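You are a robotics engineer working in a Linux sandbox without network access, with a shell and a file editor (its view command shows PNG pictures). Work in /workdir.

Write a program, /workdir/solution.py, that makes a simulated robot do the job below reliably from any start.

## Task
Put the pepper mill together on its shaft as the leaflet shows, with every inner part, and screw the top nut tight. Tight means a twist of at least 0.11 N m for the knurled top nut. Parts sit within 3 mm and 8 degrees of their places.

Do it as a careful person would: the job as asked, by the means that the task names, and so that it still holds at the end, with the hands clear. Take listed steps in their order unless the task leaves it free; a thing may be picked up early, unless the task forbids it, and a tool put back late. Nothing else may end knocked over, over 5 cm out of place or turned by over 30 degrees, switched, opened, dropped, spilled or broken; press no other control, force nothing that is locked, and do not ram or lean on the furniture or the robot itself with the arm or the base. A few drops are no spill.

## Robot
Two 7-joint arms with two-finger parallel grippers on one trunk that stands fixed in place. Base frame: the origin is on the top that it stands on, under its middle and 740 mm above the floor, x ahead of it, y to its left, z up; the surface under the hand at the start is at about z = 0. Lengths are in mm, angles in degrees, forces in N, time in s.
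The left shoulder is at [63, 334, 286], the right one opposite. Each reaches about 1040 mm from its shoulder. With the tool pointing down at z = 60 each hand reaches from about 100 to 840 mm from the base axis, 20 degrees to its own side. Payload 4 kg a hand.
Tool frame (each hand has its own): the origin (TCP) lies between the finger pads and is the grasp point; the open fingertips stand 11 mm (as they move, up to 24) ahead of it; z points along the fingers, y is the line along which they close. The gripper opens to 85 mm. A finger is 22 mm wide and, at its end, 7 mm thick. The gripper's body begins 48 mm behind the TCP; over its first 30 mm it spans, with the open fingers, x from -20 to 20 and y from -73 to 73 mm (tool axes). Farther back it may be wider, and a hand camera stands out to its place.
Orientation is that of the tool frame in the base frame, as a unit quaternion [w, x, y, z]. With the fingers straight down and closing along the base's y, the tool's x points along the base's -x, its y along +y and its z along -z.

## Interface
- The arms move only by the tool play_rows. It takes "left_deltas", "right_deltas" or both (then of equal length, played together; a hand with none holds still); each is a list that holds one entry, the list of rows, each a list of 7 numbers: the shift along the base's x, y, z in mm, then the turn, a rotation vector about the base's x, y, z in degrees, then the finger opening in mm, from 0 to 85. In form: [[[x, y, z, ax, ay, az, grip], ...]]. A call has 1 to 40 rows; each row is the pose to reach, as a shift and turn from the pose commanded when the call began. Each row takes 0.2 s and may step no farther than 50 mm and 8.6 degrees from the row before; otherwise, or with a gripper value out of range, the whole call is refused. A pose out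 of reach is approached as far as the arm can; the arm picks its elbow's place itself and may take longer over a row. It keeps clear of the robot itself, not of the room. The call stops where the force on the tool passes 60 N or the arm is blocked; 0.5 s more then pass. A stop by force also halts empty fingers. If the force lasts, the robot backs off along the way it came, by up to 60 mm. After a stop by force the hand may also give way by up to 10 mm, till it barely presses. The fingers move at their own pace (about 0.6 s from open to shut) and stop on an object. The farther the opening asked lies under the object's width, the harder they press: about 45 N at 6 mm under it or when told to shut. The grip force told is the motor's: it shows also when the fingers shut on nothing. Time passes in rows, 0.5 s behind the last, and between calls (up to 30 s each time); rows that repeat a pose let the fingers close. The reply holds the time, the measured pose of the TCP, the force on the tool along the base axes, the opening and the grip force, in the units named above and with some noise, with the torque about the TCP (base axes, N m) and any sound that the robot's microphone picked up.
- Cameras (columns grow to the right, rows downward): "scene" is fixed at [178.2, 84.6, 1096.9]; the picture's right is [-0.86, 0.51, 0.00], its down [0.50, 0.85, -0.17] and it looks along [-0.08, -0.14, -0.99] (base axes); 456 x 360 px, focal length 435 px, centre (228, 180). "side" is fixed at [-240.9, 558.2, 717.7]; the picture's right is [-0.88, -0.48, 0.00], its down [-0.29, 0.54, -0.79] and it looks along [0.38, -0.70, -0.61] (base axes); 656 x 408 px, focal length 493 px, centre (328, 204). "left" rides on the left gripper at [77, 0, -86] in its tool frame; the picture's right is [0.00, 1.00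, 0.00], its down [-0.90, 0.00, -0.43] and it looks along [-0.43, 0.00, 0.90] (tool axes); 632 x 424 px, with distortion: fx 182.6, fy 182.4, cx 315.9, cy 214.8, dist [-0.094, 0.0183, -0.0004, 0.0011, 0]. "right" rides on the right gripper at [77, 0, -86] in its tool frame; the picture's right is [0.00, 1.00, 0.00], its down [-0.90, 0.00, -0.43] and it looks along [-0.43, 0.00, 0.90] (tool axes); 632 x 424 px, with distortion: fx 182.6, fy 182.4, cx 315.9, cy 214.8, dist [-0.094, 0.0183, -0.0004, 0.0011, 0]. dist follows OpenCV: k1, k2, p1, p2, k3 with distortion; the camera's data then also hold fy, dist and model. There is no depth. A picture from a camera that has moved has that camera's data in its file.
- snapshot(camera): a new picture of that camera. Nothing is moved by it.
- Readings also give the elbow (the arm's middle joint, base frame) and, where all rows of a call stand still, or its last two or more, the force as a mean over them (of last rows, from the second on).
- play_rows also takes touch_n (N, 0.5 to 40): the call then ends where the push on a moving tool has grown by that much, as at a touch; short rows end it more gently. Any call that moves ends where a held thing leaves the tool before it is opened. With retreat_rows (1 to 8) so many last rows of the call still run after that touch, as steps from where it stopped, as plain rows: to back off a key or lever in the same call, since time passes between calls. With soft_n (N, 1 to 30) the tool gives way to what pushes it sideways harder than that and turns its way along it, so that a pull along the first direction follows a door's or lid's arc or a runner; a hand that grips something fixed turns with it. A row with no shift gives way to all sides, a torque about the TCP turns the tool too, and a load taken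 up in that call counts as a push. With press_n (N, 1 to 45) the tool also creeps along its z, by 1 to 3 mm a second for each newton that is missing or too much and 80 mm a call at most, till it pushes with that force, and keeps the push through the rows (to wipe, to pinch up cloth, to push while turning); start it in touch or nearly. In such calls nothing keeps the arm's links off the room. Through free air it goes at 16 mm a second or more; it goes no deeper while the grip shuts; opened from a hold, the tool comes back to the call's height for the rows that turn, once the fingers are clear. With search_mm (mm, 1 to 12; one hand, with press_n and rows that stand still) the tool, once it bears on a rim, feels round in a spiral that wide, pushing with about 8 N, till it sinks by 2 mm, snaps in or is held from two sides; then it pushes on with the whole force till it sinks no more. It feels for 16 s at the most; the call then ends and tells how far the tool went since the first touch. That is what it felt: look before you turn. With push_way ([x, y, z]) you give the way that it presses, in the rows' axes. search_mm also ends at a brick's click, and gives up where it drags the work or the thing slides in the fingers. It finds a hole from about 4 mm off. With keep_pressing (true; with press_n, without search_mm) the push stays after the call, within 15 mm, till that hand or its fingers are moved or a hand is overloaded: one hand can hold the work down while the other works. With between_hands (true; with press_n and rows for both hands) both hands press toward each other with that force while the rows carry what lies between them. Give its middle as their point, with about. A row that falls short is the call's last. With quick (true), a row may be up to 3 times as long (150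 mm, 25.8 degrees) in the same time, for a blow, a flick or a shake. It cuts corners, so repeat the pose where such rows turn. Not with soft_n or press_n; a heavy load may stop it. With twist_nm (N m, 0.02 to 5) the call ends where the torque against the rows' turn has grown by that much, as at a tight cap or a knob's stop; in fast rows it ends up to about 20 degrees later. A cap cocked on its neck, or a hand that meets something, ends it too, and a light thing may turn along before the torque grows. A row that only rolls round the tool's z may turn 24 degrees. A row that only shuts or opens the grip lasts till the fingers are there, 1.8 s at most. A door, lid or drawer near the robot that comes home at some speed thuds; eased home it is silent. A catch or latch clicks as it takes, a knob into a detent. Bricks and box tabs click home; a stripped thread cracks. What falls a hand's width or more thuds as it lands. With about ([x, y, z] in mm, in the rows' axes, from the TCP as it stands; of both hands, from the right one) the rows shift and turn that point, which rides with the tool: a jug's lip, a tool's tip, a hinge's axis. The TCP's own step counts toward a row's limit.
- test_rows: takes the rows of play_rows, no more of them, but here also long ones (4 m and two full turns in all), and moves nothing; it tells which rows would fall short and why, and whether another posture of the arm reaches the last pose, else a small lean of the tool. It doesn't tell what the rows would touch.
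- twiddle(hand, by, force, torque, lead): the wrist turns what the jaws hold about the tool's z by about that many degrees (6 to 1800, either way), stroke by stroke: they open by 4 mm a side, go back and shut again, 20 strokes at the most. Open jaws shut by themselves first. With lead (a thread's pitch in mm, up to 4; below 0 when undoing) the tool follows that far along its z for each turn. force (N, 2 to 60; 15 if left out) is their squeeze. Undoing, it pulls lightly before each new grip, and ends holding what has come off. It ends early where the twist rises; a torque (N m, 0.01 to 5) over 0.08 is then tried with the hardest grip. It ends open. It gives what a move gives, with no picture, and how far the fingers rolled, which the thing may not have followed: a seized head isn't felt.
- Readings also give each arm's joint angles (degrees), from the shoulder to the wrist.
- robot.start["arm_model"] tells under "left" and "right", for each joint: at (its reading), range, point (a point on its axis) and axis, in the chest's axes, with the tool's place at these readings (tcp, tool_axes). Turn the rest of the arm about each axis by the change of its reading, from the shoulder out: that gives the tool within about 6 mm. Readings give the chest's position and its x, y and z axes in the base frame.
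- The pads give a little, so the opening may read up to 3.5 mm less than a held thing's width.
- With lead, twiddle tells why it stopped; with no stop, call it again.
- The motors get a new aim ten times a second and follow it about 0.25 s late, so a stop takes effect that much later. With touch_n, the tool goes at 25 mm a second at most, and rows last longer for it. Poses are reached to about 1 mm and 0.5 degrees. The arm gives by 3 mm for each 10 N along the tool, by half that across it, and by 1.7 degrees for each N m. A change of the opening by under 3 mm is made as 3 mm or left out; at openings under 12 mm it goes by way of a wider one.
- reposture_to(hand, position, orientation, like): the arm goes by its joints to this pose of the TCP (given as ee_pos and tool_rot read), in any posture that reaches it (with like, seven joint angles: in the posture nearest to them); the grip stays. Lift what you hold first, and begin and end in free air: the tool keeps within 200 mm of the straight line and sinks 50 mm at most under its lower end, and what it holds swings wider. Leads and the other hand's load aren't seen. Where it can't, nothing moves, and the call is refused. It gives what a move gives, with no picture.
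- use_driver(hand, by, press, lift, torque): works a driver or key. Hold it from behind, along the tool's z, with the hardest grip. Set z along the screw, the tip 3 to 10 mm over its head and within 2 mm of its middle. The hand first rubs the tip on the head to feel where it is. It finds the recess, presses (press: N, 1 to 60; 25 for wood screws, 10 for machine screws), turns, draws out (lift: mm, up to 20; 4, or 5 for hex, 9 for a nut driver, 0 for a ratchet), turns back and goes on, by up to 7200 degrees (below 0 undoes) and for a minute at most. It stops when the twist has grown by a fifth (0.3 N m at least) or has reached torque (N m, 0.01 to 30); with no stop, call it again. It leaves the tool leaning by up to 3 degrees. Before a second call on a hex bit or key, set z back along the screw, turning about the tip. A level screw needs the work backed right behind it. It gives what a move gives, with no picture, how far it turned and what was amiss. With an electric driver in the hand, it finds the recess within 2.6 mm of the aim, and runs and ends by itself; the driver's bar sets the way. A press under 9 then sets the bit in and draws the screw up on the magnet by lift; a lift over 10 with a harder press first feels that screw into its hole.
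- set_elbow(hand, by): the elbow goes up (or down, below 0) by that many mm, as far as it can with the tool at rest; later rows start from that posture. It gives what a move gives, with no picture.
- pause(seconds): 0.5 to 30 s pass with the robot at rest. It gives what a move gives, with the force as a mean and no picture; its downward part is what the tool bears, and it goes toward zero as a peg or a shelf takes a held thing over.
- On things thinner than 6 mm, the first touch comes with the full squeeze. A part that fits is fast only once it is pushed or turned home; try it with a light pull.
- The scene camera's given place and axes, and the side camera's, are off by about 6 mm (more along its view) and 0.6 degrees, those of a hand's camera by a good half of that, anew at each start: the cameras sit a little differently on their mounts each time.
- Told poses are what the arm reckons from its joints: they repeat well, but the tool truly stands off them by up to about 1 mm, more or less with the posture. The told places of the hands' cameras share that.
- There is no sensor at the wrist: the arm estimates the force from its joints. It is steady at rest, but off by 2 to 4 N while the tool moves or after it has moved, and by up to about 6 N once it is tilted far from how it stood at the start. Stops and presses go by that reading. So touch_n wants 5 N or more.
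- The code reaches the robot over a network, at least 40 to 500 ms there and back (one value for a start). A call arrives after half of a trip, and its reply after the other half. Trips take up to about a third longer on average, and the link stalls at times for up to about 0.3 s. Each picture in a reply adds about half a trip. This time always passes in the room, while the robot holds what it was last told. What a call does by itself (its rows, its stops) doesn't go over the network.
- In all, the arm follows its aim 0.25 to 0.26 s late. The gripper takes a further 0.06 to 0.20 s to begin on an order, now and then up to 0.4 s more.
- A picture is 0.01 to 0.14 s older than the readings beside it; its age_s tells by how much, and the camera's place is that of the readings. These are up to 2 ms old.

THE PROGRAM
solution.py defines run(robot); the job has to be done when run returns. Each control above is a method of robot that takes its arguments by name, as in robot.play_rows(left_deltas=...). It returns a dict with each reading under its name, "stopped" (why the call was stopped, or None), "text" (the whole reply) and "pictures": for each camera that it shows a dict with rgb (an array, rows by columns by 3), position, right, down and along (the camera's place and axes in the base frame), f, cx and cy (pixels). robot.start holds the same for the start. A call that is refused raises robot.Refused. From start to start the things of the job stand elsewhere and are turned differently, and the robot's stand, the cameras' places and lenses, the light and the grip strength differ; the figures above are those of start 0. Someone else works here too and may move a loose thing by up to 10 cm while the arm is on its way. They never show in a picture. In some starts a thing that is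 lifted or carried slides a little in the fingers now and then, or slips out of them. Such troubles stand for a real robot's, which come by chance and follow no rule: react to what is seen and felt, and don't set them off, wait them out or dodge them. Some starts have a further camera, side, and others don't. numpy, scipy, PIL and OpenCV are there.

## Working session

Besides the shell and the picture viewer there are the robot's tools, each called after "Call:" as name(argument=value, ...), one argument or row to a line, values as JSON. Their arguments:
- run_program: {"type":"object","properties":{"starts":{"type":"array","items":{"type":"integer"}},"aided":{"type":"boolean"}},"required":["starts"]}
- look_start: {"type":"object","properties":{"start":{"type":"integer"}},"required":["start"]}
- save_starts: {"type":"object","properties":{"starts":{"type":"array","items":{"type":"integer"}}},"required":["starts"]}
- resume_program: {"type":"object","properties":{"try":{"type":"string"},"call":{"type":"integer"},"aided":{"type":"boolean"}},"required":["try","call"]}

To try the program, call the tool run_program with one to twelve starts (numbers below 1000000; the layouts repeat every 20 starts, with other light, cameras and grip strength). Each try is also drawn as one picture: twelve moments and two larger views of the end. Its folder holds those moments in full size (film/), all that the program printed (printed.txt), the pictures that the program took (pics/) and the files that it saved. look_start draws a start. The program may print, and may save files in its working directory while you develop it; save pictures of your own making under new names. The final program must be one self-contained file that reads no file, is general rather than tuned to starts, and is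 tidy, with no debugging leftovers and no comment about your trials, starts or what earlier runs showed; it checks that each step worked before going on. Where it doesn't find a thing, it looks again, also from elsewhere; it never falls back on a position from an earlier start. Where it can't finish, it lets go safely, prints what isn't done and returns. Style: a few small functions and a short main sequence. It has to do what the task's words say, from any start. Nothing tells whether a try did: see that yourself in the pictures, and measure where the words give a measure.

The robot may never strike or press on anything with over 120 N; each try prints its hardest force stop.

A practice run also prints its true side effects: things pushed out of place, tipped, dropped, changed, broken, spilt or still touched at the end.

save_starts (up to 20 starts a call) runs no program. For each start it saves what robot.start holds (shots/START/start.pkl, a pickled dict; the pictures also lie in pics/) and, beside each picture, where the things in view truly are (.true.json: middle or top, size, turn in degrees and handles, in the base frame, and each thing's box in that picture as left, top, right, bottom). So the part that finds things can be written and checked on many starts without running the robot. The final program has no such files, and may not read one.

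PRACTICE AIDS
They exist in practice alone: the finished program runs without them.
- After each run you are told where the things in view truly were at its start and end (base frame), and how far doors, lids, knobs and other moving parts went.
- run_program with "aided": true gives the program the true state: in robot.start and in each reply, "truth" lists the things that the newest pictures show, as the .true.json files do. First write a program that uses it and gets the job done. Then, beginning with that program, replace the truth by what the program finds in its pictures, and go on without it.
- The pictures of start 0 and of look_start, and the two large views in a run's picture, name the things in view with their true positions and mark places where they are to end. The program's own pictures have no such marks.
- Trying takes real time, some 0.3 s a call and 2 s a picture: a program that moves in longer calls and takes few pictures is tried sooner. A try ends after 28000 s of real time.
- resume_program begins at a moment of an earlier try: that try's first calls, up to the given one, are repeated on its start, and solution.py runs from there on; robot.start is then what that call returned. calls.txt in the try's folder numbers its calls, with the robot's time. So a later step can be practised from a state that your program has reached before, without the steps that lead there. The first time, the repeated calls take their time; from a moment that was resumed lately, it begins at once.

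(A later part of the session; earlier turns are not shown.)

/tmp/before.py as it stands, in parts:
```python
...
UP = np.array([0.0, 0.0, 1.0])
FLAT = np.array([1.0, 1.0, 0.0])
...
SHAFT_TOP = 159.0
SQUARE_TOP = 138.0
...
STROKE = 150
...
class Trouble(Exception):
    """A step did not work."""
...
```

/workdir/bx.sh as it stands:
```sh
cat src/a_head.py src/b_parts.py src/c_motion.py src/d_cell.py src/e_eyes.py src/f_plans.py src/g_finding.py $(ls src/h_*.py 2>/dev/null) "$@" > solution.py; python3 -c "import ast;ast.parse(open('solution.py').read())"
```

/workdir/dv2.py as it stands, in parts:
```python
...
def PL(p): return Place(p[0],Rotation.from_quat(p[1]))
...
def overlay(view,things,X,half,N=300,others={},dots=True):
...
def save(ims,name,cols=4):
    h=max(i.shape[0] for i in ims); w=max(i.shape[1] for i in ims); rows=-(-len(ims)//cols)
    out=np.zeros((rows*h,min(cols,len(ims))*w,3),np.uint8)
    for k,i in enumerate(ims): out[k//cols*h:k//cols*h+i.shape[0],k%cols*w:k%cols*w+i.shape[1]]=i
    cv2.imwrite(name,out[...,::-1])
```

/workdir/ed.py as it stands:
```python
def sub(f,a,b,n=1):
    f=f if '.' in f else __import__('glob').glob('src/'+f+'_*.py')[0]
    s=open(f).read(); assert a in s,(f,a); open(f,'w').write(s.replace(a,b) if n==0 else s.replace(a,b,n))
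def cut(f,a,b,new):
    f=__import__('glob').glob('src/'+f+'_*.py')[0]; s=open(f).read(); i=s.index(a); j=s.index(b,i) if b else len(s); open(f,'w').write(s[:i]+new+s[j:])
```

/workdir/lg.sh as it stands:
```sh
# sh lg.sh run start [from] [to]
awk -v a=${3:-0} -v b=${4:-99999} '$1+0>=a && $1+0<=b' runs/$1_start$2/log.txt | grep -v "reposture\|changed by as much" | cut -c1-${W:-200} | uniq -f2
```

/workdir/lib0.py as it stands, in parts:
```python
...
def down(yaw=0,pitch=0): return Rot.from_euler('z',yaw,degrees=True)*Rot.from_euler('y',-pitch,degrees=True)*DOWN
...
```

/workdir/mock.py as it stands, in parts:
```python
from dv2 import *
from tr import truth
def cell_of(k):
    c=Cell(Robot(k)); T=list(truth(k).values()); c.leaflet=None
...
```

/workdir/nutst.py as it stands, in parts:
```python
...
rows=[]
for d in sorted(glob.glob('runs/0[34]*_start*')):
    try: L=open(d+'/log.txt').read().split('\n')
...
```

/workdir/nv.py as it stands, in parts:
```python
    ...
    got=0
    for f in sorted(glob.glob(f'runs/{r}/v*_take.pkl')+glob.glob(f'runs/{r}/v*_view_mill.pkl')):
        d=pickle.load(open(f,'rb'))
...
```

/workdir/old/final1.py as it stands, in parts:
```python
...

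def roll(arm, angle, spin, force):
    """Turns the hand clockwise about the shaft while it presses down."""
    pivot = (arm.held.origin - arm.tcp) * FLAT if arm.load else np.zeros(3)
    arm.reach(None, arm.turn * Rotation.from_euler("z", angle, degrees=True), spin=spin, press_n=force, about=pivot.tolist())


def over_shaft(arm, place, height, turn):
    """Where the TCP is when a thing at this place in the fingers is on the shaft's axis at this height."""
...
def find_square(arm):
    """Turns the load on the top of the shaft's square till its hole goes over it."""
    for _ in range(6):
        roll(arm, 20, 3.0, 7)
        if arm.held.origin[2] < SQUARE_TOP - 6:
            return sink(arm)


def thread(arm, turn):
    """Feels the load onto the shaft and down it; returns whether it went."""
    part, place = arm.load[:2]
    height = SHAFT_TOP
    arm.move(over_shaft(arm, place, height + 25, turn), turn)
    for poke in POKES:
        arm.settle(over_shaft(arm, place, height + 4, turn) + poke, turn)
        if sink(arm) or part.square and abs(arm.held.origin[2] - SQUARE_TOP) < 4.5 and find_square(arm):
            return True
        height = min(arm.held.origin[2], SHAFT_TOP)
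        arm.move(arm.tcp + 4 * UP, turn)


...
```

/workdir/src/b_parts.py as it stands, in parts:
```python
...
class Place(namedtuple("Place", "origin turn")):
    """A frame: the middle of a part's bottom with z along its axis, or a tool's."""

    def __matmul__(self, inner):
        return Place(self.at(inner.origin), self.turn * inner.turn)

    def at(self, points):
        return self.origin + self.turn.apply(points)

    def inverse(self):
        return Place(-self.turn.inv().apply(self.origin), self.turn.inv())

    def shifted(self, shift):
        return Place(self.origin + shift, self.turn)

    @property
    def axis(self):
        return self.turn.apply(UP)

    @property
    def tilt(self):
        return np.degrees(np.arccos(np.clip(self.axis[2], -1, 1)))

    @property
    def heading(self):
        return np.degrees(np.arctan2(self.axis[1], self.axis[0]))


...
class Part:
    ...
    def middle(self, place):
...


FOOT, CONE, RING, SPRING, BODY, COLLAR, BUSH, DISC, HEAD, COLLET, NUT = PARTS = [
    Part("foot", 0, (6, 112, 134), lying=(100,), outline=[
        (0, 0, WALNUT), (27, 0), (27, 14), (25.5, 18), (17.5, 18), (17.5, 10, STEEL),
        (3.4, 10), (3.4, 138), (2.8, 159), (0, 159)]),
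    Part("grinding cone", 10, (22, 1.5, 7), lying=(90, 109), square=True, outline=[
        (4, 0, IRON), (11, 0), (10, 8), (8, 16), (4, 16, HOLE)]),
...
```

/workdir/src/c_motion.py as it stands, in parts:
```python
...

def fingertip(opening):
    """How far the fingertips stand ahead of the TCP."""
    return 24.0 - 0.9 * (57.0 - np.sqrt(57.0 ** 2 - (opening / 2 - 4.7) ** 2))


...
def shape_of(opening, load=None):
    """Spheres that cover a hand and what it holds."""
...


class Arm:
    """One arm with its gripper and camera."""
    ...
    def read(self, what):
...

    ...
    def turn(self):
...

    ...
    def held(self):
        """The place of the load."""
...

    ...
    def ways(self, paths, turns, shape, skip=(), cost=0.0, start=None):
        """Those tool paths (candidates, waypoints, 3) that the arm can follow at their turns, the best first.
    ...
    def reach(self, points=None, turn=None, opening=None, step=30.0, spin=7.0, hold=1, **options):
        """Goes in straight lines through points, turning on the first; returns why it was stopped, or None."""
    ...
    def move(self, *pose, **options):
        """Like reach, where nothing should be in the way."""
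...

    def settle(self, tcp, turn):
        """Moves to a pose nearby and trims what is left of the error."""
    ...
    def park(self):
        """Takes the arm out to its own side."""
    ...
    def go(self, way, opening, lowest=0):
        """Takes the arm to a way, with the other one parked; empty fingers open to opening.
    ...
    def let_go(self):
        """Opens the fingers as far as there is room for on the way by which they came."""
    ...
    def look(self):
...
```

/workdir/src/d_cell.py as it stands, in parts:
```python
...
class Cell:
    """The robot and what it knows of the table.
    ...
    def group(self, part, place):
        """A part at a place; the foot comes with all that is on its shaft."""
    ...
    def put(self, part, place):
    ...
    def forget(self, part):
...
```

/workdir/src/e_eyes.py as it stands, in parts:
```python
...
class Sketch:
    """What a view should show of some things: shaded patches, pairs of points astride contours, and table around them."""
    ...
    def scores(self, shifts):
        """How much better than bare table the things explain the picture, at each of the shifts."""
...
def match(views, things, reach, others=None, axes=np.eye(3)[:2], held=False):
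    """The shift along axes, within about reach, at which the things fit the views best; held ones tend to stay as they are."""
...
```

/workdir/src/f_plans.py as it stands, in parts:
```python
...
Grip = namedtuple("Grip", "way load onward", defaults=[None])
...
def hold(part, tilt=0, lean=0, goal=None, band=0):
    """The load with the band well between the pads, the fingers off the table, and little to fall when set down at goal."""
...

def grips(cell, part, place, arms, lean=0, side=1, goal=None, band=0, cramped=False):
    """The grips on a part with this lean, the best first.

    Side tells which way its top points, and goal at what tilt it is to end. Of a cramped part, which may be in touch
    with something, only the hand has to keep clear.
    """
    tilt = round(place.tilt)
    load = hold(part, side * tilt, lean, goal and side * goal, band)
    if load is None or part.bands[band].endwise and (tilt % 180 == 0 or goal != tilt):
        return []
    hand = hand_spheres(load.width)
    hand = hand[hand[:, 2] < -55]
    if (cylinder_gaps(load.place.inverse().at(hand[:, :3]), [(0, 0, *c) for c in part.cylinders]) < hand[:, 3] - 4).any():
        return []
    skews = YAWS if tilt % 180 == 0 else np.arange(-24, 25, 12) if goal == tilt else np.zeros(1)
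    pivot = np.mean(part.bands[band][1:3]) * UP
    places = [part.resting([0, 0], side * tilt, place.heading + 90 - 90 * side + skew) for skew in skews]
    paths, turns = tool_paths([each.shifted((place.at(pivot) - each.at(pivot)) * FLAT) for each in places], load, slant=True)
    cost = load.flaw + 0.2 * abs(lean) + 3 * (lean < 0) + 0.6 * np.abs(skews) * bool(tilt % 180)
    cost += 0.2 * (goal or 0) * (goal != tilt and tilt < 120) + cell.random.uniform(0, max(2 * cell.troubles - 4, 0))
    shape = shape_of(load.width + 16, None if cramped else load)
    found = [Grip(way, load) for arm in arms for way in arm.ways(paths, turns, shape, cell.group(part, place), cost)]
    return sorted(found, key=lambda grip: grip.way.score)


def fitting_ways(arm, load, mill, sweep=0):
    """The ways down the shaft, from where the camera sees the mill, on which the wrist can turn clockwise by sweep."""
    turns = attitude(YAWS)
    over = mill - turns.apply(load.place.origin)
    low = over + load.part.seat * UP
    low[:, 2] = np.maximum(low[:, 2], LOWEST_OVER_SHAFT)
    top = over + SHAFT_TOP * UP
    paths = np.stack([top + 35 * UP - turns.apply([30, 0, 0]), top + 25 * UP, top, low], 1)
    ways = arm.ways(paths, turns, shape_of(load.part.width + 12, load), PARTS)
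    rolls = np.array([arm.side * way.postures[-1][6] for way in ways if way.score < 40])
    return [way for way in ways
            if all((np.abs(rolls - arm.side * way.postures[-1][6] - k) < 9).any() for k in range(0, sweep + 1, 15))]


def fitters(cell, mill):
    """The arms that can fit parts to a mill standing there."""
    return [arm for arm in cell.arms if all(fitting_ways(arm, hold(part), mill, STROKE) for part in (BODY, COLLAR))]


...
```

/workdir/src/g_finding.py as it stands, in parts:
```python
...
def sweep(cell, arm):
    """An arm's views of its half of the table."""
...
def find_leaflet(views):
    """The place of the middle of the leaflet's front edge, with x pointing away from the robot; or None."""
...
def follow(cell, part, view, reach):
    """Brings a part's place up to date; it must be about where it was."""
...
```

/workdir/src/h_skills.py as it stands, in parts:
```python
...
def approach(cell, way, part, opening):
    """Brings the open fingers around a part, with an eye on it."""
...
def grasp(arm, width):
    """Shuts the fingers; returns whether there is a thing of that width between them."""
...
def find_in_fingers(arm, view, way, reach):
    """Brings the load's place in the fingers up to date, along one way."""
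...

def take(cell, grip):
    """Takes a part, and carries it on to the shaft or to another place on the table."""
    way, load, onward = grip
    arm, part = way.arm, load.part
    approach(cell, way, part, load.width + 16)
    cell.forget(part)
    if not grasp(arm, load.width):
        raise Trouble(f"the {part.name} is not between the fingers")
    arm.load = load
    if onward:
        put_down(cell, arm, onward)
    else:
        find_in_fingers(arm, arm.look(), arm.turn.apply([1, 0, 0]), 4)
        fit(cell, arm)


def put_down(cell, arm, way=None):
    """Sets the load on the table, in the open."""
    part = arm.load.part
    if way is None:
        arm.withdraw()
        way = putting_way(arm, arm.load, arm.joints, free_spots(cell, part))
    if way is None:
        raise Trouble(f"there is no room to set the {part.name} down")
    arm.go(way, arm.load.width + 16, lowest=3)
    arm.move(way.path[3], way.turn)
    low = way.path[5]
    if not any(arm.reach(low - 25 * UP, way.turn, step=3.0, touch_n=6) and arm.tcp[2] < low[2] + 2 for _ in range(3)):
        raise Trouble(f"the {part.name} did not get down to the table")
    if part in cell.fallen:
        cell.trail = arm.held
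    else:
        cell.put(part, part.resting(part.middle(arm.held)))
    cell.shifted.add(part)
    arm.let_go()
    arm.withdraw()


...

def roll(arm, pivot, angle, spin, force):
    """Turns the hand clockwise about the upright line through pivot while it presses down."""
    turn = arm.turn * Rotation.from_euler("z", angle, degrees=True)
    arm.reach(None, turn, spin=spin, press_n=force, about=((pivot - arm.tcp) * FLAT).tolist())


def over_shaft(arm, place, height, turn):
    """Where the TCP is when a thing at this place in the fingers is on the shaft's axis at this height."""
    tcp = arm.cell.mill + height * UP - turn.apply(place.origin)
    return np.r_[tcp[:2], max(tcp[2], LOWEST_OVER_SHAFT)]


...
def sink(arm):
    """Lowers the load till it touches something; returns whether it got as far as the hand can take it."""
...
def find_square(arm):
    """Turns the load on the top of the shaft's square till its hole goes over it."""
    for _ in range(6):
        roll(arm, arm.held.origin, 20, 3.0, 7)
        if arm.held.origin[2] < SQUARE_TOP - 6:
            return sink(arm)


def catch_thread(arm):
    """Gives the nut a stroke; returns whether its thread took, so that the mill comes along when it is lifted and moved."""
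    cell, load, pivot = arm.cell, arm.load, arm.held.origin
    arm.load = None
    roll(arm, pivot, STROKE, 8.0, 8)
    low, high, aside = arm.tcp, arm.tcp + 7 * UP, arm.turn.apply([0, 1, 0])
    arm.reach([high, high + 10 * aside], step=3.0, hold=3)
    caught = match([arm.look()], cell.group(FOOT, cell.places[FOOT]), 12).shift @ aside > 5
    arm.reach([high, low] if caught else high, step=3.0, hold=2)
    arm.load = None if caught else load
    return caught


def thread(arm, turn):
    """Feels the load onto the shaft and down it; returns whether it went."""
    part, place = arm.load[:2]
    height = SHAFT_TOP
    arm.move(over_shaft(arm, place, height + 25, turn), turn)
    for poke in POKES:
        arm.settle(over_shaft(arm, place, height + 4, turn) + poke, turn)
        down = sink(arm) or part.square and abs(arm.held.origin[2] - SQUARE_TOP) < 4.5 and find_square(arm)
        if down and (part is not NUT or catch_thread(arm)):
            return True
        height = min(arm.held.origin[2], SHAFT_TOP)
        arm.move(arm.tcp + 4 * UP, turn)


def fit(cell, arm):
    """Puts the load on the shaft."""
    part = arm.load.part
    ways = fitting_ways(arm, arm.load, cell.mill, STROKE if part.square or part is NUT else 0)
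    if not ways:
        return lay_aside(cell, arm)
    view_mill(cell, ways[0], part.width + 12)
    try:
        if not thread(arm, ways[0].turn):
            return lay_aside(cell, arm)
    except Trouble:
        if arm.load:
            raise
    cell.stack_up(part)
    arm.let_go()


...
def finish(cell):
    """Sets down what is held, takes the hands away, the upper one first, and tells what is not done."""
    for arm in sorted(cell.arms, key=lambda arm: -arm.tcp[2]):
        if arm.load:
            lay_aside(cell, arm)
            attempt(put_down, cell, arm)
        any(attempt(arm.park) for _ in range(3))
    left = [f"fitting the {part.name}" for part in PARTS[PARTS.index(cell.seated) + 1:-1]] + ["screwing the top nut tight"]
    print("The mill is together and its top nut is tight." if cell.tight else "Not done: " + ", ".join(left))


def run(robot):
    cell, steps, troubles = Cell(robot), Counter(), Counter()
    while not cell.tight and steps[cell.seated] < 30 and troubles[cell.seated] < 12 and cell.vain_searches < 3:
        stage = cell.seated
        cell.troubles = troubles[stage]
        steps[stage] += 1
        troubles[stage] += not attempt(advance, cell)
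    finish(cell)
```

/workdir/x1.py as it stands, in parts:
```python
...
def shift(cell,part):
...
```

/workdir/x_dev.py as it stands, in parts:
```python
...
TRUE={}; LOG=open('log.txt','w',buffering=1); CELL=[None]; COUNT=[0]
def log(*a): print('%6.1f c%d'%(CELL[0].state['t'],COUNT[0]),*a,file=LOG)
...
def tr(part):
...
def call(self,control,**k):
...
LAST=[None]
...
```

View /workdir/a.png

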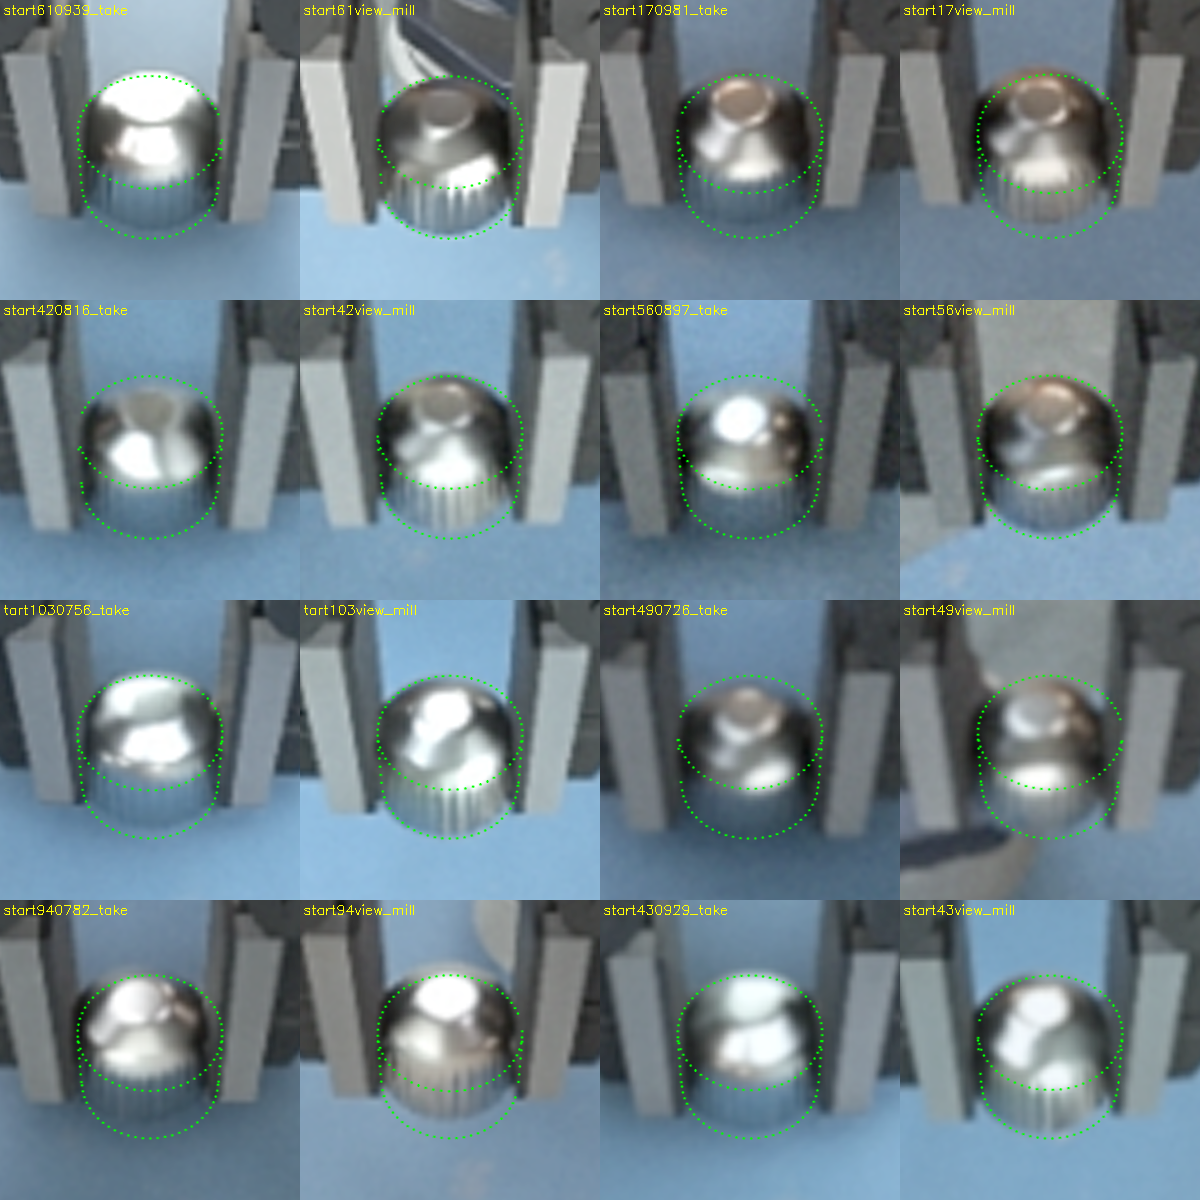

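```bash
cd /workdir && python3 - <<'E'
from ed import *
cut('h','def catch_thread','def thread(arm','')
sub('h','''        down = sink(arm) or part.square and abs(arm.held.origin[2] - SQUARE_TOP) < 4.5 and find_square(arm)
        if down and (part is not NUT or catch_thread(arm)):
            return True
''','''        if sink(arm) or part.square and abs(arm.held.origin[2] - SQUARE_TOP) < 4.5 and find_square(arm):
            return True
''')
cut('h','def roll(arm','def over_shaft','''def roll(arm, angle, spin, force):
    """Turns the hand clockwise about the load's axis while it presses down."""
    pivot = (arm.held.origin - arm.tcp) * FLAT if arm.load else np.zeros(3)
    arm.reach(None, arm.turn * clockwise(angle), spin=spin, press_n=force, about=pivot.tolist())


''')
sub('h','roll(arm, arm.held.origin, 20, 3.0, 7)','roll(arm, 20, 3.0, 7)')
sub('h','''def fit(cell, arm):''','''def bears_mill(arm):
    """Whether the mill comes along when the hand is lifted and moved aside; if so, it is set down again."""
    cell, low, aside, seen = arm.cell, arm.tcp, arm.turn.apply([0, 1, 0]), []
    for offset in (0, 10):
        arm.settle(low + 7 * UP + offset * aside, arm.turn)
        seen.append(match([arm.look()], cell.group(FOOT, cell.places[FOOT]), 12).shift @ aside)
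    if seen[1] - seen[0] > 3:
        arm.move([low + 7 * UP, low], step=3.0, hold=2)
        return True


def start_nut(arm, turn):
    """Sights the mill from its other side too, sets the nut on it and gives it a stroke; returns whether the thread took."""
    cell, load, first = arm.cell, arm.load, arm.cell.mill
    arm.move(over_shaft(arm, load.place, SHAFT_TOP + 25, turn), turn * clockwise(STROKE), hold=2)
    follow(cell, FOOT, arm.look(), 4)
    cell.put(FOOT, cell.places[FOOT].shifted((first - cell.mill) / 2))
    arm.settle(over_shaft(arm, load.place, SHAFT_TOP + 10, turn), turn)
    sink(arm)
    arm.load = None
    roll(arm, STROKE, 8.0, 8)
    if bears_mill(arm):
        return True
    arm.load = load


def fit(cell, arm):''')
sub('h','''        if not thread(arm, ways[0].turn):''','''        if not (start_nut if part is NUT else thread)(arm, ways[0].turn):''')
cut('h','def take(cell, grip)','def put_down','''def centre(arm, width):
    """Pinches a thing and turns the open hand crosswise, so that the next grip finds it in the very middle."""
    grasp(arm, width)
    tcp = arm.tcp
    arm.let_go()
    arm.settle(tcp, arm.turn * clockwise(90))


def take(cell, grip):
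    """Takes a part, and carries it on to the shaft or to another place on the table.

    The nut has to be aimed best and shines too much to be located in the fingers, so it is centred instead.
    """
    way, load, onward = grip
    arm, part = way.arm, load.part
    approach(cell, way, part, load.width + 16)
    cell.forget(part)
    if part is NUT and not onward:
        centre(arm, load.width)
    if not grasp(arm, load.width):
        raise Trouble(f"the {part.name} is not between the fingers")
    arm.load = load
    if onward:
        return put_down(cell, arm, onward)
    if part is not NUT:
        find_in_fingers(arm, arm.look(), arm.turn.apply([1, 0, 0]), 4)
    fit(cell, arm)


''')
sub('b','''def fingertip(opening):''','''def clockwise(angle):
    """A roll of the tool about its own axis, the way a nut is screwed on."""
    return Rotation.from_euler("z", angle, degrees=True)


def fingertip(opening):''')
sub('f','''def grips(cell, part, place, arms,''','''def sweeping(ways, sweep):
    """Those of an arm's ways to one point at whose end the wrist has room to turn clockwise by sweep."""
    rolls = np.array([way.arm.side * way.postures[-1][6] for way in ways])
    roomy = rolls[[way.score < 40 for way in ways]]
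    return [way for way, start in zip(ways, rolls) if all((np.abs(roomy - start - k) < 9).any() for k in range(0, sweep + 1, 15))]


def grips(cell, part, place, arms,''')
sub('f','''    found = [Grip(way, load) for arm in arms for way in arm.ways(paths, turns, shape, cell.group(part, place), cost)]
    return sorted(found, key=lambda grip: grip.way.score)
''','''    found = [arm.ways(paths, turns, shape, cell.group(part, place), cost) for arm in arms]
    if part is NUT and goal is None:
        found = [sweeping(ways, 90) for ways in found]
    return sorted((Grip(way, load) for ways in found for way in ways), key=lambda grip: grip.way.score)
''')
cut('f','''    ways = arm.ways(paths, turns, shape_of(load.part.width + 12, load), PARTS)''','def fitters','''    return sweeping(arm.ways(paths, turns, shape_of(load.part.width + 12, load), PARTS), sweep)


''')
sub('d','''    @property
    def mill(self):''','''    @property
    def toppled(self):
        """Whether the mill has fallen over with its body on, so that no hand can set it up again."""
        return BODY in self.stack and FOOT in self.places and self.places[FOOT].tilt > 1

    @property
    def mill(self):''')
sub('h','''    left = [f"fitting the {part.name}" for part in PARTS[PARTS.index(cell.seated) + 1:-1]] + ["screwing the top nut tight"]
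''','''    done = 0 if cell.toppled else PARTS.index(cell.seated)
    left = [f"fitting the {part.name}" for part in PARTS[done + 1:-1]] + ["screwing the top nut tight"]
''')
sub('h','''    while not cell.tight and steps[cell.seated] < 30 and troubles[cell.seated] < 12 and cell.vain_searches < 3:
''','''    while not (cell.tight or cell.toppled) and steps[cell.seated] < 30 and troubles[cell.seated] < 12 and cell.vain_searches < 3:
''')
E
awk 'length>128 {print FILENAME": "length": "$0}' src/*.py; cat plan20.py | head -40; python3 -c "
from dv2 import *
print(hold(NUT).place.origin)"
```

```text
from mock import *
for k in map(int,sys.argv[1:]):
    c=cell_of(k); out=[]
    try:
        if not workable(c,c.mill):
            g=plan_shift(c,FOOT); s=free_spots(c,FOOT)[0]; c.put(FOOT,FOOT.resting(s)); out.append('FOOT%.0f'%g.way.score)
        for p in PARTS[1:]:
            if c.places[p].origin[0]>-390:
                g=next_grip(c); out.append('%s%s%.0f'%(p.name.split()[-1][:5],'' if g.load.goal is None else '*',g.way.score))
            c.stack_up(p)
    except Trouble as e: out.append(str(e))
    print(k,*out,flush=True)
[ 0.    0.   25.73]Traceback (most recent call last):
  File "<stdin>", line 75, in <module>
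  File "/workdir/ed.py", line 3, in sub
    s=open(f).read(); assert a in s,(f,a); open(f,'w').write(s.replace(a,b) if n==0 else s.replace(a,b,n))
                             ^^^^^^
AssertionError: ('src/b_parts.py', 'def fingertip(opening):')
```

```bash
cd /workdir && python3 - <<'E'
from ed import *
sub('c','''def fingertip(opening):''','''def clockwise(angle):
    """A roll of the tool about its own axis, the way a nut is screwed on."""
    return Rotation.from_euler("z", angle, degrees=True)


def fingertip(opening):''')
sub('f','''def grips(cell, part, place, arms,''','''def sweeping(ways, sweep):
    """Those of an arm's ways to one point at whose end the wrist has room to turn clockwise by sweep."""
    rolls = np.array([way.arm.side * way.postures[-1][6] for way in ways])
    roomy = rolls[[way.score < 40 for way in ways]]
    return [way for way, first in zip(ways, rolls)
            if all((np.abs(roomy - first - k) < 9).any() for k in range(0, sweep + 1, 15))]


def grips(cell, part, place, arms,''')
sub('f','''    found = [Grip(way, load) for arm in arms for way in arm.ways(paths, turns, shape, cell.group(part, place), cost)]
    return sorted(found, key=lambda grip: grip.way.score)
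''','''    found = [arm.ways(paths, turns, shape, cell.group(part, place), cost) for arm in arms]
    if part is NUT and goal is None:
        found = [sweeping(ways, 90) for ways in found]
    return sorted((Grip(way, load) for ways in found for way in ways), key=lambda grip: grip.way.score)
''')
cut('f','''    ways = arm.ways(paths, turns, shape_of(load.part.width + 12, load), PARTS)''','def fitters','''    return sweeping(arm.ways(paths, turns, shape_of(load.part.width + 12, load), PARTS), sweep)


''')
sub('d','''    @property
    def mill(self):''','''    @property
    def toppled(self):
        """Whether the mill has fallen over with its body on, so that no hand can set it up again."""
        return BODY in self.stack and FOOT in self.places and self.places[FOOT].tilt > 1

    @property
    def hopeless(self):
        return self.toppled or self.vain_searches >= 3

    @property
    def mill(self):''')
sub('h','''    left = [f"fitting the {part.name}" for part in PARTS[PARTS.index(cell.seated) + 1:-1]] + ["screwing the top nut tight"]
''','''    done = 0 if cell.toppled else PARTS.index(cell.seated)
    left = [f"fitting the {part.name}" for part in PARTS[done + 1:-1]] + ["screwing the top nut tight"]
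''')
sub('h','''    while not cell.tight and steps[cell.seated] < 30 and troubles[cell.seated] < 12 and cell.vain_searches < 3:
''','''    while not (cell.tight or cell.hopeless) and steps[cell.seated] < 30 and troubles[cell.seated] < 12:
''')
E
awk 'length>128 {print FILENAME": "length": "$0}' src/*.py; python3 -c "
import numpy as np; print(np.array([])[[]])"
cat > x_nut.py <<'E'

# ---- logs the start of the nut
_bm=bears_mill
_lk=Arm.look
_rl=roll
def roll(a,*k):
    c=a.cell
    if len(c.stack)==10:
        c.call('snapshot',camera=a.name)
        if NUT in TRUE: log('   before roll',a.tcp-c.mill,'MISS',np.array(TRUE[NUT]['centre'][:2])-np.mean([TRUE[p]['centre'][:2] for p in (FOOT,BODY,COLLAR,HEAD)],axis=0),'mill err',c.mill[:2]-np.mean([TRUE[p]['centre'][:2] for p in (FOOT,BODY,COLLAR,HEAD)],axis=0),tr(NUT))
    _rl(a,*k)
def bears_mill(a):
    c=a.cell; log('   after roll',a.tcp-c.mill,a.read('wrist_force'))
    def lk(a):
        v=_lk(a); log('   lifted',a.tcp-c.mill,a.read('wrist_force'),a.read('grip_width'),tr(NUT),tr(FOOT)); return v
    Arm.look=lk
    try: r=_bm(a)
    finally: Arm.look=_lk
    log('   caught',r,LAST[0].shift,'q %.2f'%LAST[0].quality,'along %.1f'%(LAST[0].shift@a.turn.apply([0,1,0])),a.read('wrist_force'))
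    c.call('snapshot',camera=a.name); log('     ',tr(NUT),tr(FOOT))
    return r
E
sh bx.sh x_dev.py xr.py x_nut.py; nproc; (for k in 0 1 2 3; do timeout 500 python3 plan20.py $(seq $k 4 19) > p$k.txt 2>&1 & done; wait; cat p0.txt p1.txt p2.txt p3.txt | sort -n)
```

```text
[]
2
0 cone*24 ring16 body*19 colla*27 bush18 disc17 head*16 colle18 nut17
1 cone*19 ring19 sprin*16 body16 colla17 bush*23 disc17 head16 colle*18 nut17
2 FOOT20 cone23 ring17 sprin16 body16 colla*24 bush17 disc18 head*17 colle*30 nut19
3 cone18 ring17 sprin*26 body16 colla*27 bush18 disc17 head*26 colle*32 nut17
4 cone23 ring16 sprin*17 body16 colla16 bush18 disc*29 head16 colle18 nut*26
5 cone18 ring17 sprin16 body15 colla17 bush17 disc*24 head*24 colle17 nut*24
6 cone18 ring16 body16 colla17 bush17 disc18 head*20 colle21 nut17
7 cone20 ring*17 sprin15 body16 colla16 bush18 disc21 head16 colle*24 nut17
8 cone*64 ring16 sprin16 body16 colla16 bush24 disc*17 head*16 colle20 nut*124
9 FOOT18 cone18 ring17 sprin16 body16 colla17 bush17 disc*24 head18 colle18 nut17
10 cone18 ring*17 sprin16 body15 colla*24 bush19 disc17 head16 colle17 nut*17
11 cone*31 ring19 body15 colla17 bush17 disc18 head17 colle*28 nut*23
12 cone27 ring16 sprin16 body*20 colla17 bush*17 disc17 head16 colle17 nut*24
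13 cone18 ring16 sprin16 body16 colla*31 bush18 disc16 head18 colle18 nut*30
14 FOOT16 cone18 ring16 sprin*28 body15 colla17 bush17 disc17 head16 colle17 nut17
15 cone18 ring16 sprin16 body16 colla17 bush17 disc*29 head*22 colle18 nut20
16 cone*81 ring*26 body16 colla17 bush18 disc33 head18 colle*21 nut*26
17 FOOT17 cone18 ring16 sprin16 body14 colla*28 bush17 disc17 head15 colle18 nut*17
18 cone18 ring16 sprin16 body16 colla20 bush*20 disc16 head*17 colle17 nut*28
19 cone*32 ring17 sprin16 body*40 colla17 bush*23 disc17 head16 colle25 nut29
```

Call:
resume_program(
  try="044_start103",
  call=383,
  aided=true,
)

```text
start 103: the program ran to its end; ended at 1066 s after 103 calls; force stops 0; side effects: none; picture: runs/046_start103/film.png
truly, at the start (base frame, mm): pepper mill foot middle [308.0, -213.0, 80.0], turned -57.0 degrees; grinding cone middle [247.0, 93.0, 8.0], turned 99.0 degrees; grinding ring middle [48.0, 187.0, 9.0], turned -152.0 degrees; mill spring middle [94.0, 246.0, 9.0], turned 153.0 degrees; mill body middle [198.0, -133.0, 46.0], turned 170.0 degrees; maple collar middle [153.0, 358.0, 5.0], turned 148.0 degrees; guide bush middle [281.0, -290.0, 9.0], turned -8.0 degrees; drive disc middle [309.0, -85.0, 5.0], turned 24.0 degrees; mill head middle [94.0, -16.0, 20.0], turned -26.0 degrees; brass collet middle [134.0, -282.0, 4.0], turned -128.0 degrees; knurled top nut middle [81.0, -163.0, 9.0], turned 60.0 degrees; leaflet middle [486.0, -48.0, 133.0], turned -97.0 degrees; blackwood handle middle [300.0, -690.0, 40.0], turned 90.0 degrees; purpleheart handle middle [300.0, -780.0, 40.0], turned 90.0 degrees; padauk handle middle [210.0, -690.0, 40.0], turned 90.0 degrees; boxwood handle middle [210.0, -780.0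, 40.0], turned 90.0 degrees
truly, at the end (base frame, mm): pepper mill foot middle [310.0, -214.0, 80.0], turned -73.0 degrees; mill body middle [310.0, -214.0, 64.0], turned 140.0 degrees; maple collar middle [310.0, -214.0, 99.0], turned 136.0 degrees; mill head middle [310.0, -215.0, 124.0], turned -38.0 degrees; brass collet middle [310.0, -214.0, 148.0], turned -94.0 degrees; knurled top nut middle [310.0, -214.0, 161.0], turned -161.0 degrees; walnut spindle middle [260.0, 655.0, 57.0], turned 90.0 degrees; walnut spindle middle [260.0, 605.0, 57.0], turned 90.0 degrees; walnut spindle middle [260.0, 705.0, 57.0], turned 90.0 degrees; walnut spindle middle [260.0, 555.0, 57.0], turned 90.0 degrees; padauk handle middle [210.0, -690.0, 40.0], turned 90.0 degrees; acorn finial middle [140.0, 535.0, 12.0], turned 90.0 degrees; boxwood handle middle [210.0, -780.0, 40.0], turned 90.0 degrees; drilled spindle block middle [260.0, 630.0, 10.0], turned -90.0 degrees; blackwood handle middle [300.0, -690.0, 40.0], turned 90.0 degrees
The mill is together and its top nut is tight.
```

```bash
cd /workdir && W=250 sh lg.sh 046 103 | grep -v "^ *[0-9.]* c[0-9]* \[" | head -40; git status 2>/dev/null | head -1; cp -r src /tmp/src_new; mkdir -p /tmp/oldp && sed -i 's/^from mock import \*/from mock import */' plan20.py; python3 - <<'E'
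import re
s=open('/workdir/mock.py').read(); print(s[:600])
E
```

```text
 726.4 c0 take nut left score 16 lean 0 at [  80.7 -162.7    0. ] tilt 0 -> fit
 743.3 c6   follow nut moved [ 0.5 -0.5] err [ 0.2 -0.3] q 2.01
 745.9 c8   follow nut moved [0.2 0.4] err [0.4 0.1] q 1.62
 754.6 c14   grasp 21 reads 20.7 43.0 True
 765.1 c20   grasp 21 reads 20.7 42.6 True
 765.1 c20   carry from level 3
 773.4 c24   follow foot moved [ 0.2 -0.3] err [ 0.2 -1.2] q 2.92
 773.4 c24   in hand: slid 1.5 true-believed [ 0.2 -0.4 -1. ] [nut true [ 295. -186.  202.] z193 tilt 0 yaw -120]
 779.0 c26   follow foot moved [ 0.1 -0.2] err [ 0.3 -1.4] q 2.66
 787.6 c29   sink nut [  1.   -1.3 157.2] [-0.5 -1.   1.2] True
 787.6 c30    before roll [  1.1  -1.3 184.5] MISS [0. 1.] mill err [-0.8  1.7] [nut true [ 310. -213.  167.] z158 tilt 0 yaw -120]
 792.4 c31    after roll [  0.2  -1.5 184. ] [ 0.6 -1.9  7.8]
 797.1 c36    lifted [  0.7  -1.2 191. ] [-1.7 -1.6 -3. ] 20.7 [nut true [ 310. -214.  173.] z164 tilt 0 yaw 89] [foot true [ 310. -214.   86.] z7 tilt 0 yaw -73]
 801.9 c41    lifted [  5.    6.6 190.4] [ 0.2 -0.3 -3.5] 20.7 [nut true [ 315. -206.  173.] z164 tilt 0 yaw 89] [foot true [ 315. -206.   86.] z6 tilt 0 yaw -73]
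 804.5 c42    caught True [6.8 4.4 0. ] q 2.12 along 7.2 [-0.3 -0.8 -4.2]
 804.5 c43       [nut true [ 309. -213.  167.] z158 tilt 0 yaw 89] [foot true [ 310. -214.   80.] z0 tilt 0 yaw -73]
 820.5 c52   follow foot moved [ 1.3 -3.9] err [ 0.5 -2.2] q 2.48
 823.3 c54   follow foot moved [-0.2 -0.4] err [ 0.4 -2.6] q 2.54
 826.6 c56   holder left lean 0.9 score 15 [-2.2  9.  23.2] [ 1.7 -1.5  1.9]
 828.5 c57   grasp 54.0 reads 53.6 33.3 True
 834.0 c60   follow foot moved [-0.2  1.5] err [ 0.2 -1.1] q 2.30
 842.2 c66   grasp 21 reads 20.7 42.6 True
 911.9 c72   > twiddle ['fingers rolled: 1010.0', 'strokes: 6']
 986.7 c77   > twiddle ['fingers rolled: 890.0', 'strokes: 6']
1016.0 c82   > twiddle ['fingers rolled: 95.0', 'strokes: 3', 'stopped: the twist at the wrist rose to the torque asked for']
1034.7 c87   > twiddle ['fingers rolled: 33.0', 'strokes: 2', 'stopped: the twist at the wrist rose to the torque asked for']
1039.8 c91   felt nut 151.8 seat 152
1048.2 c94 tight True
1066.3 c102 END cpu 4
1066.3 c103 
1066.3 c103 
from dv2 import *
from tr import truth
def cell_of(k):
    c=Cell(Robot(k)); T=list(truth(k).values()); c.leaflet=None
    for t in T:
        if t['name']=='leaflet':
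            R=Rotation.from_euler('z',t['yaw']+90,degrees=True); c.leaflet=Place(np.r_[t['centre'][:2],0]-R.apply([96,0,0]),R)
        for part in PARTS:
            if t['name'].split()[-1]==part.name.split()[-1] and abs(t['centre'][1])<480: c.places[part]=part.resting(np.array(t['centre'],float))
    if c.leaflet is None:
        R=Rotation.from_euler('z',175,degrees=True); c.leaflet=Place(np.array([-255,90,0])-R.apply([96,0,0
```

```bash
cd /workdir; cat > nv2.py <<'E'
from dv2 import *
ims=[];rows=[]
for r in sorted(glob.glob('runs/0[34]*_start*')):
    for f in sorted(glob.glob(f'{r}/v*_view_mill.pkl')+glob.glob(f'{r}/v*_start_nut.pkl')):
        d=pickle.load(open(f,'rb'))
        if d['held'] and d['held'][0]=='top nut' and d['truth'] and d['stack']==10:
            v=load(f); 
            if FOOT not in v.true or COLLET not in v.true: continue
            turn=PL(d['held'][2]).turn; T=lambda p:np.array([*v.true[p]['centre'][:2],0.])
            at=v.places[FOOT]; G={p:at.shifted(p.seat*UP) for p in PARTS[:10]}; oth={NUT:PL(d['held'][1])}
            a=match([v],G,6,oth); at=at.shifted(a.shift); G={p:at.shifted(p.seat*UP) for p in PARTS[:10]}
            b=match([v],{COLLET:G[COLLET]},3,{**G,**oth},held=False)
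            sk=Sketch(v,{COLLET:G[COLLET]},{**G,**oth},False); S=np.array([(x,y,0) for x in np.arange(-3,3.01,.2) for y in np.arange(-3,3.01,.2)]); c=S[sk.scores(S).argmax()]
            e=[turn.inv().apply(x)[:2] for x in (at.origin-T(FOOT),at.origin+c-T(FOOT),at.origin+c-T(COLLET),T(COLLET)-T(FOOT),T(HEAD)-T(FOOT))]
            rows.append(np.ravel(e))
            if r[5:8]>'041': print(f[5:],np.round(e,1).tolist(),'world',(at.origin-T(FOOT))[:2],(at.origin+c-T(FOOT))[:2])
            if len(ims)<12 and r[5:8]>'041':
                im=overlay(v,{COLLET:G[COLLET].shifted(c)},at.origin+150*UP,22,N=300,others=G); cv2.putText(im,f[5:22],(3,14),0,0.45,(255,255,0)); ims.append(im)
rows=np.array(rows); print(len(rows)); print(rows.mean(0)); print(rows.std(0))
save(ims,'a.png',4)
E
python3 nv2.py
```

```text
042_start93/v0784_view_mill.pkl [[-1.0, 1.4], [-0.7, 1.4], [-1.4, 0.7], [0.7, 0.7], [0.0, 0.0]] world [ 0.3  -1.71] [ 0.5  -1.51]
042_start94/v0787_view_mill.pkl [[-2.0, 0.2], [-2.1, -0.1], [-2.1, -0.1], [0.0, 0.0], [0.0, 0.0]] world [-1.62 -1.18] [-1.82 -0.98]
042_start95/v0859_view_mill.pkl [[1.6, -0.2], [1.6, -0.2], [0.7, -0.7], [0.9, 0.5], [0.9, 0.5]] world [1.29 0.98] [1.29 0.98]
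042_start96/v1281_view_mill.pkl [[-0.9, 0.2], [-0.6, 0.2], [-0.6, 0.2], [0.0, 0.0], [0.0, 0.0]] world [ 0.83 -0.47] [ 0.63 -0.27]
042_start97/v0929_view_mill.pkl [[1.1, -0.5], [1.0, -0.4], [1.0, -0.4], [0.0, 0.0], [0.9, -0.5]] world [ 1.22 -0.16] [ 1.02 -0.16]
042_start98/v0893_view_mill.pkl [[-1.1, 0.4], [-1.2, 0.2], [-0.3, -0.3], [-0.9, 0.5], [0.0, 0.0]] world [-0.22 -1.12] [-0.42 -1.12]
042_start99/v1256_view_mill.pkl [[-1.1, -0.2], [-1.1, -0.2], [-1.1, -0.2], [0.0, 0.0], [0.4, 1.4]] world [-1.07 -0.41] [-1.07 -0.41]
044_start103/v0763_view_mill.pkl [[1.1, 0.6], [1.0, 1.1], [0.2, 0.5], [0.9, 0.5], [0.5, -0.9]] world [ 0.01 -1.22] [-0.39 -1.42]
044_start109/v0766_view_mill.pkl [[-0.8, -1.0], [-0.8, -1.0], [-0.8, -1.0], [0.0, 0.0], [1.0, 0.3]] world [0.77 1.06] [0.77 1.06]
045_start103/v0763_view_mill.pkl [[1.2, 0.7], [1.2, 0.9], [0.4, 0.4], [0.9, 0.5], [0.5, -0.9]] world [ 0.01 -1.35] [-0.19 -1.55]
046_start103/v0773_view_mill.pkl [[1.1, 0.4], [1.2, 1.0], [0.4, 0.5], [0.9, 0.5], [0.5, -0.9]] world [ 0.2  -1.16] [-0.2  -1.56]
046_start103/v0779_start_nut.pkl [[-1.0, -1.0], [-1.2, -1.1], [-0.7, -0.2], [-0.5, -0.9], [-0.9, 0.5]] world [ 0.33 -1.35] [ 0.53 -1.55]
52
[-0.29  0.34 -0.31  0.39 -0.38  0.26  0.07  0.13  0.09  0.06]
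[0.92 0.78 0.94 0.83 0.8  0.76 0.52 0.53 0.66 0.6 ]
```

View /workdir/a.png

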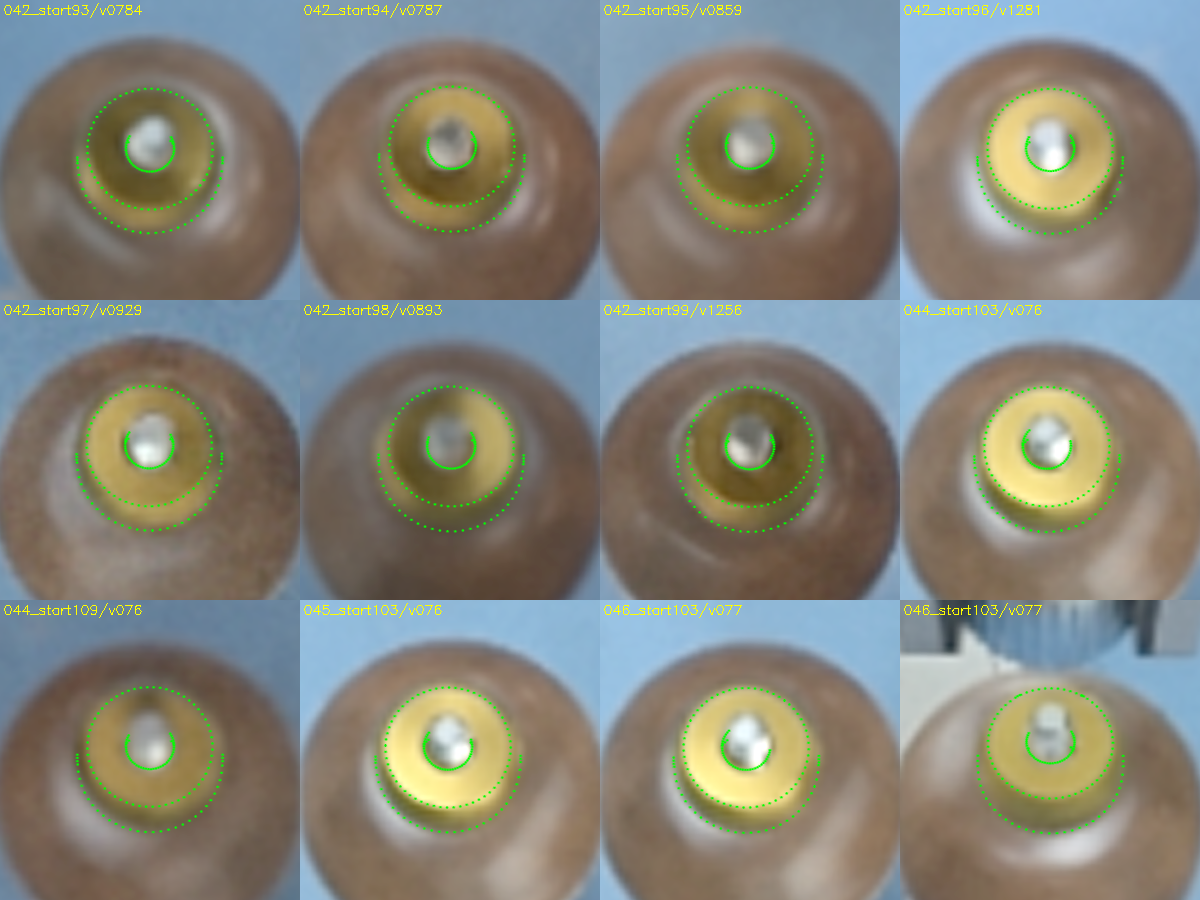

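```bash
cd /workdir && cat > x10.py <<'E'

def run(robot):
    np.set_printoptions(suppress=True,precision=2)
    cell=Cell(robot); rnd=np.random.default_rng(1); res={}
    for arm in cell.arms: arm.move(np.clip(arm.tcp,[-np.inf,-np.inf,340],[380,np.inf,np.inf]))
    for arm in sorted(cell.arms,key=lambda arm:-arm.side*arm.tcp[1]): arm.park()
    for arm in cell.arms:
        for xy in ((300,0),(180,-120),(290,-200),(200,100)):
            mill=np.array([xy[0],arm.side*xy[1],40.]); ways=fitting_ways(arm,hold(NUT),mill,STROKE)
            if not ways: continue
            way=ways[0]; arm.go(way,33); turn=way.turn
            for rep in range(2):
                for name in 'ABCD':
                    p=mill+(SHAFT_TOP+26)*UP+rnd.normal(size=3)*FLAT
                    arm.move(way.path[0],turn,hold=2)
                    if name!='C': arm.move(p+25*UP,turn*clockwise(STROKE),hold=2)
                    if name=='A': arm.settle(p+10*UP,turn)
                    if name=='B':
                        for h in (25,16,8): arm.move(p+h*UP,turn,hold=2)
                    if name=='C': arm.move(p+25*UP,turn); arm.settle(p+4*UP,turn)
                    if name=='D':
                        for h in (25,18,12,7): arm.move(p+h*UP,turn,step=3.0,hold=2)
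                    e0=(arm.tcp-p)[:2]
                    arm.reach(np.r_[arm.tcp[:2],p[2]],step=3.0,touch_n=6)
                    res.setdefault(name,[]).append([*e0,*(arm.tcp-p)[:2]])
    for k,v in res.items():
        v=np.array(v); r=np.hypot(v[:,2],v[:,3]); print(k,len(v),'rms',np.sqrt((v**2).mean(0)),'radial rms %.2f max %.2f'%(np.sqrt((r**2).mean()),r.max()))
E
sh bx.sh x10.py
```

```text
(no output)
```

Call:
run_program(
  starts=[103],
  aided=true,
)

```text
start 103: the program ran to its end; ended at 20 s after 5 calls; force stops 0; side effects: none; picture: runs/047_start103/film.png
truly, at the start (base frame, mm): pepper mill foot middle [308.0, -213.0, 80.0], turned -57.0 degrees; grinding cone middle [247.0, 93.0, 8.0], turned 99.0 degrees; grinding ring middle [48.0, 187.0, 9.0], turned -152.0 degrees; mill spring middle [94.0, 246.0, 9.0], turned 153.0 degrees; mill body middle [198.0, -133.0, 46.0], turned 170.0 degrees; maple collar middle [153.0, 358.0, 5.0], turned 148.0 degrees; guide bush middle [281.0, -290.0, 9.0], turned -8.0 degrees; drive disc middle [309.0, -85.0, 5.0], turned 24.0 degrees; mill head middle [94.0, -16.0, 20.0], turned -26.0 degrees; brass collet middle [134.0, -282.0, 4.0], turned -128.0 degrees; knurled top nut middle [81.0, -163.0, 9.0], turned 60.0 degrees; leaflet middle [486.0, -48.0, 133.0], turned -97.0 degrees; blackwood handle middle [300.0, -690.0, 40.0], turned 90.0 degrees; purpleheart handle middle [300.0, -780.0, 40.0], turned 90.0 degrees; padauk handle middle [210.0, -690.0, 40.0], turned 90.0 degrees; boxwood handle middle [210.0, -780.0, 40.0], turned 90.0 degrees
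truly, at the end (base frame, mm): pepper mill foot middle [308.0, -213.0, 80.0], turned -57.0 degrees; grinding cone middle [247.0, 93.0, 8.0], turned 99.0 degrees; grinding ring middle [48.0, 187.0, 9.0], turned -152.0 degrees; mill spring middle [94.0, 246.0, 9.0], turned 153.0 degrees; mill body middle [198.0, -133.0, 46.0], turned 170.0 degrees; maple collar middle [153.0, 358.0, 5.0], turned 148.0 degrees; guide bush middle [281.0, -290.0, 9.0], turned -8.0 degrees; drive disc middle [309.0, -85.0, 5.0], turned 24.0 degrees; mill head middle [94.0, -16.0, 20.0], turned -26.0 degrees; brass collet middle [134.0, -282.0, 4.0], turned -128.0 degrees; knurled top nut middle [81.0, -163.0, 9.0], turned 60.0 degrees; walnut spindle middle [260.0, 605.0, 57.0], turned 90.0 degrees; walnut spindle middle [260.0, 655.0, 57.0], turned 90.0 degrees; walnut spindle middle [260.0, 555.0, 57.0], turned 90.0 degrees; walnut spindle middle [260.0, 705.0, 57.0], turned 90.0 degrees; padauk handle middle [210.0, -690.0, 40.0], turned 90.0 degrees
```

```bash
cd /workdir && python3 - <<'E'
from ed import *
sub('x10.py','''    for arm in cell.arms:
        for xy''','''    cell.leaflet=find_leaflet([cell.look("scene")]); print(cell.leaflet.origin)
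    for arm in cell.arms:
        for xy''')
E
sh bx.sh x10.py
```

```text
(no output)
```

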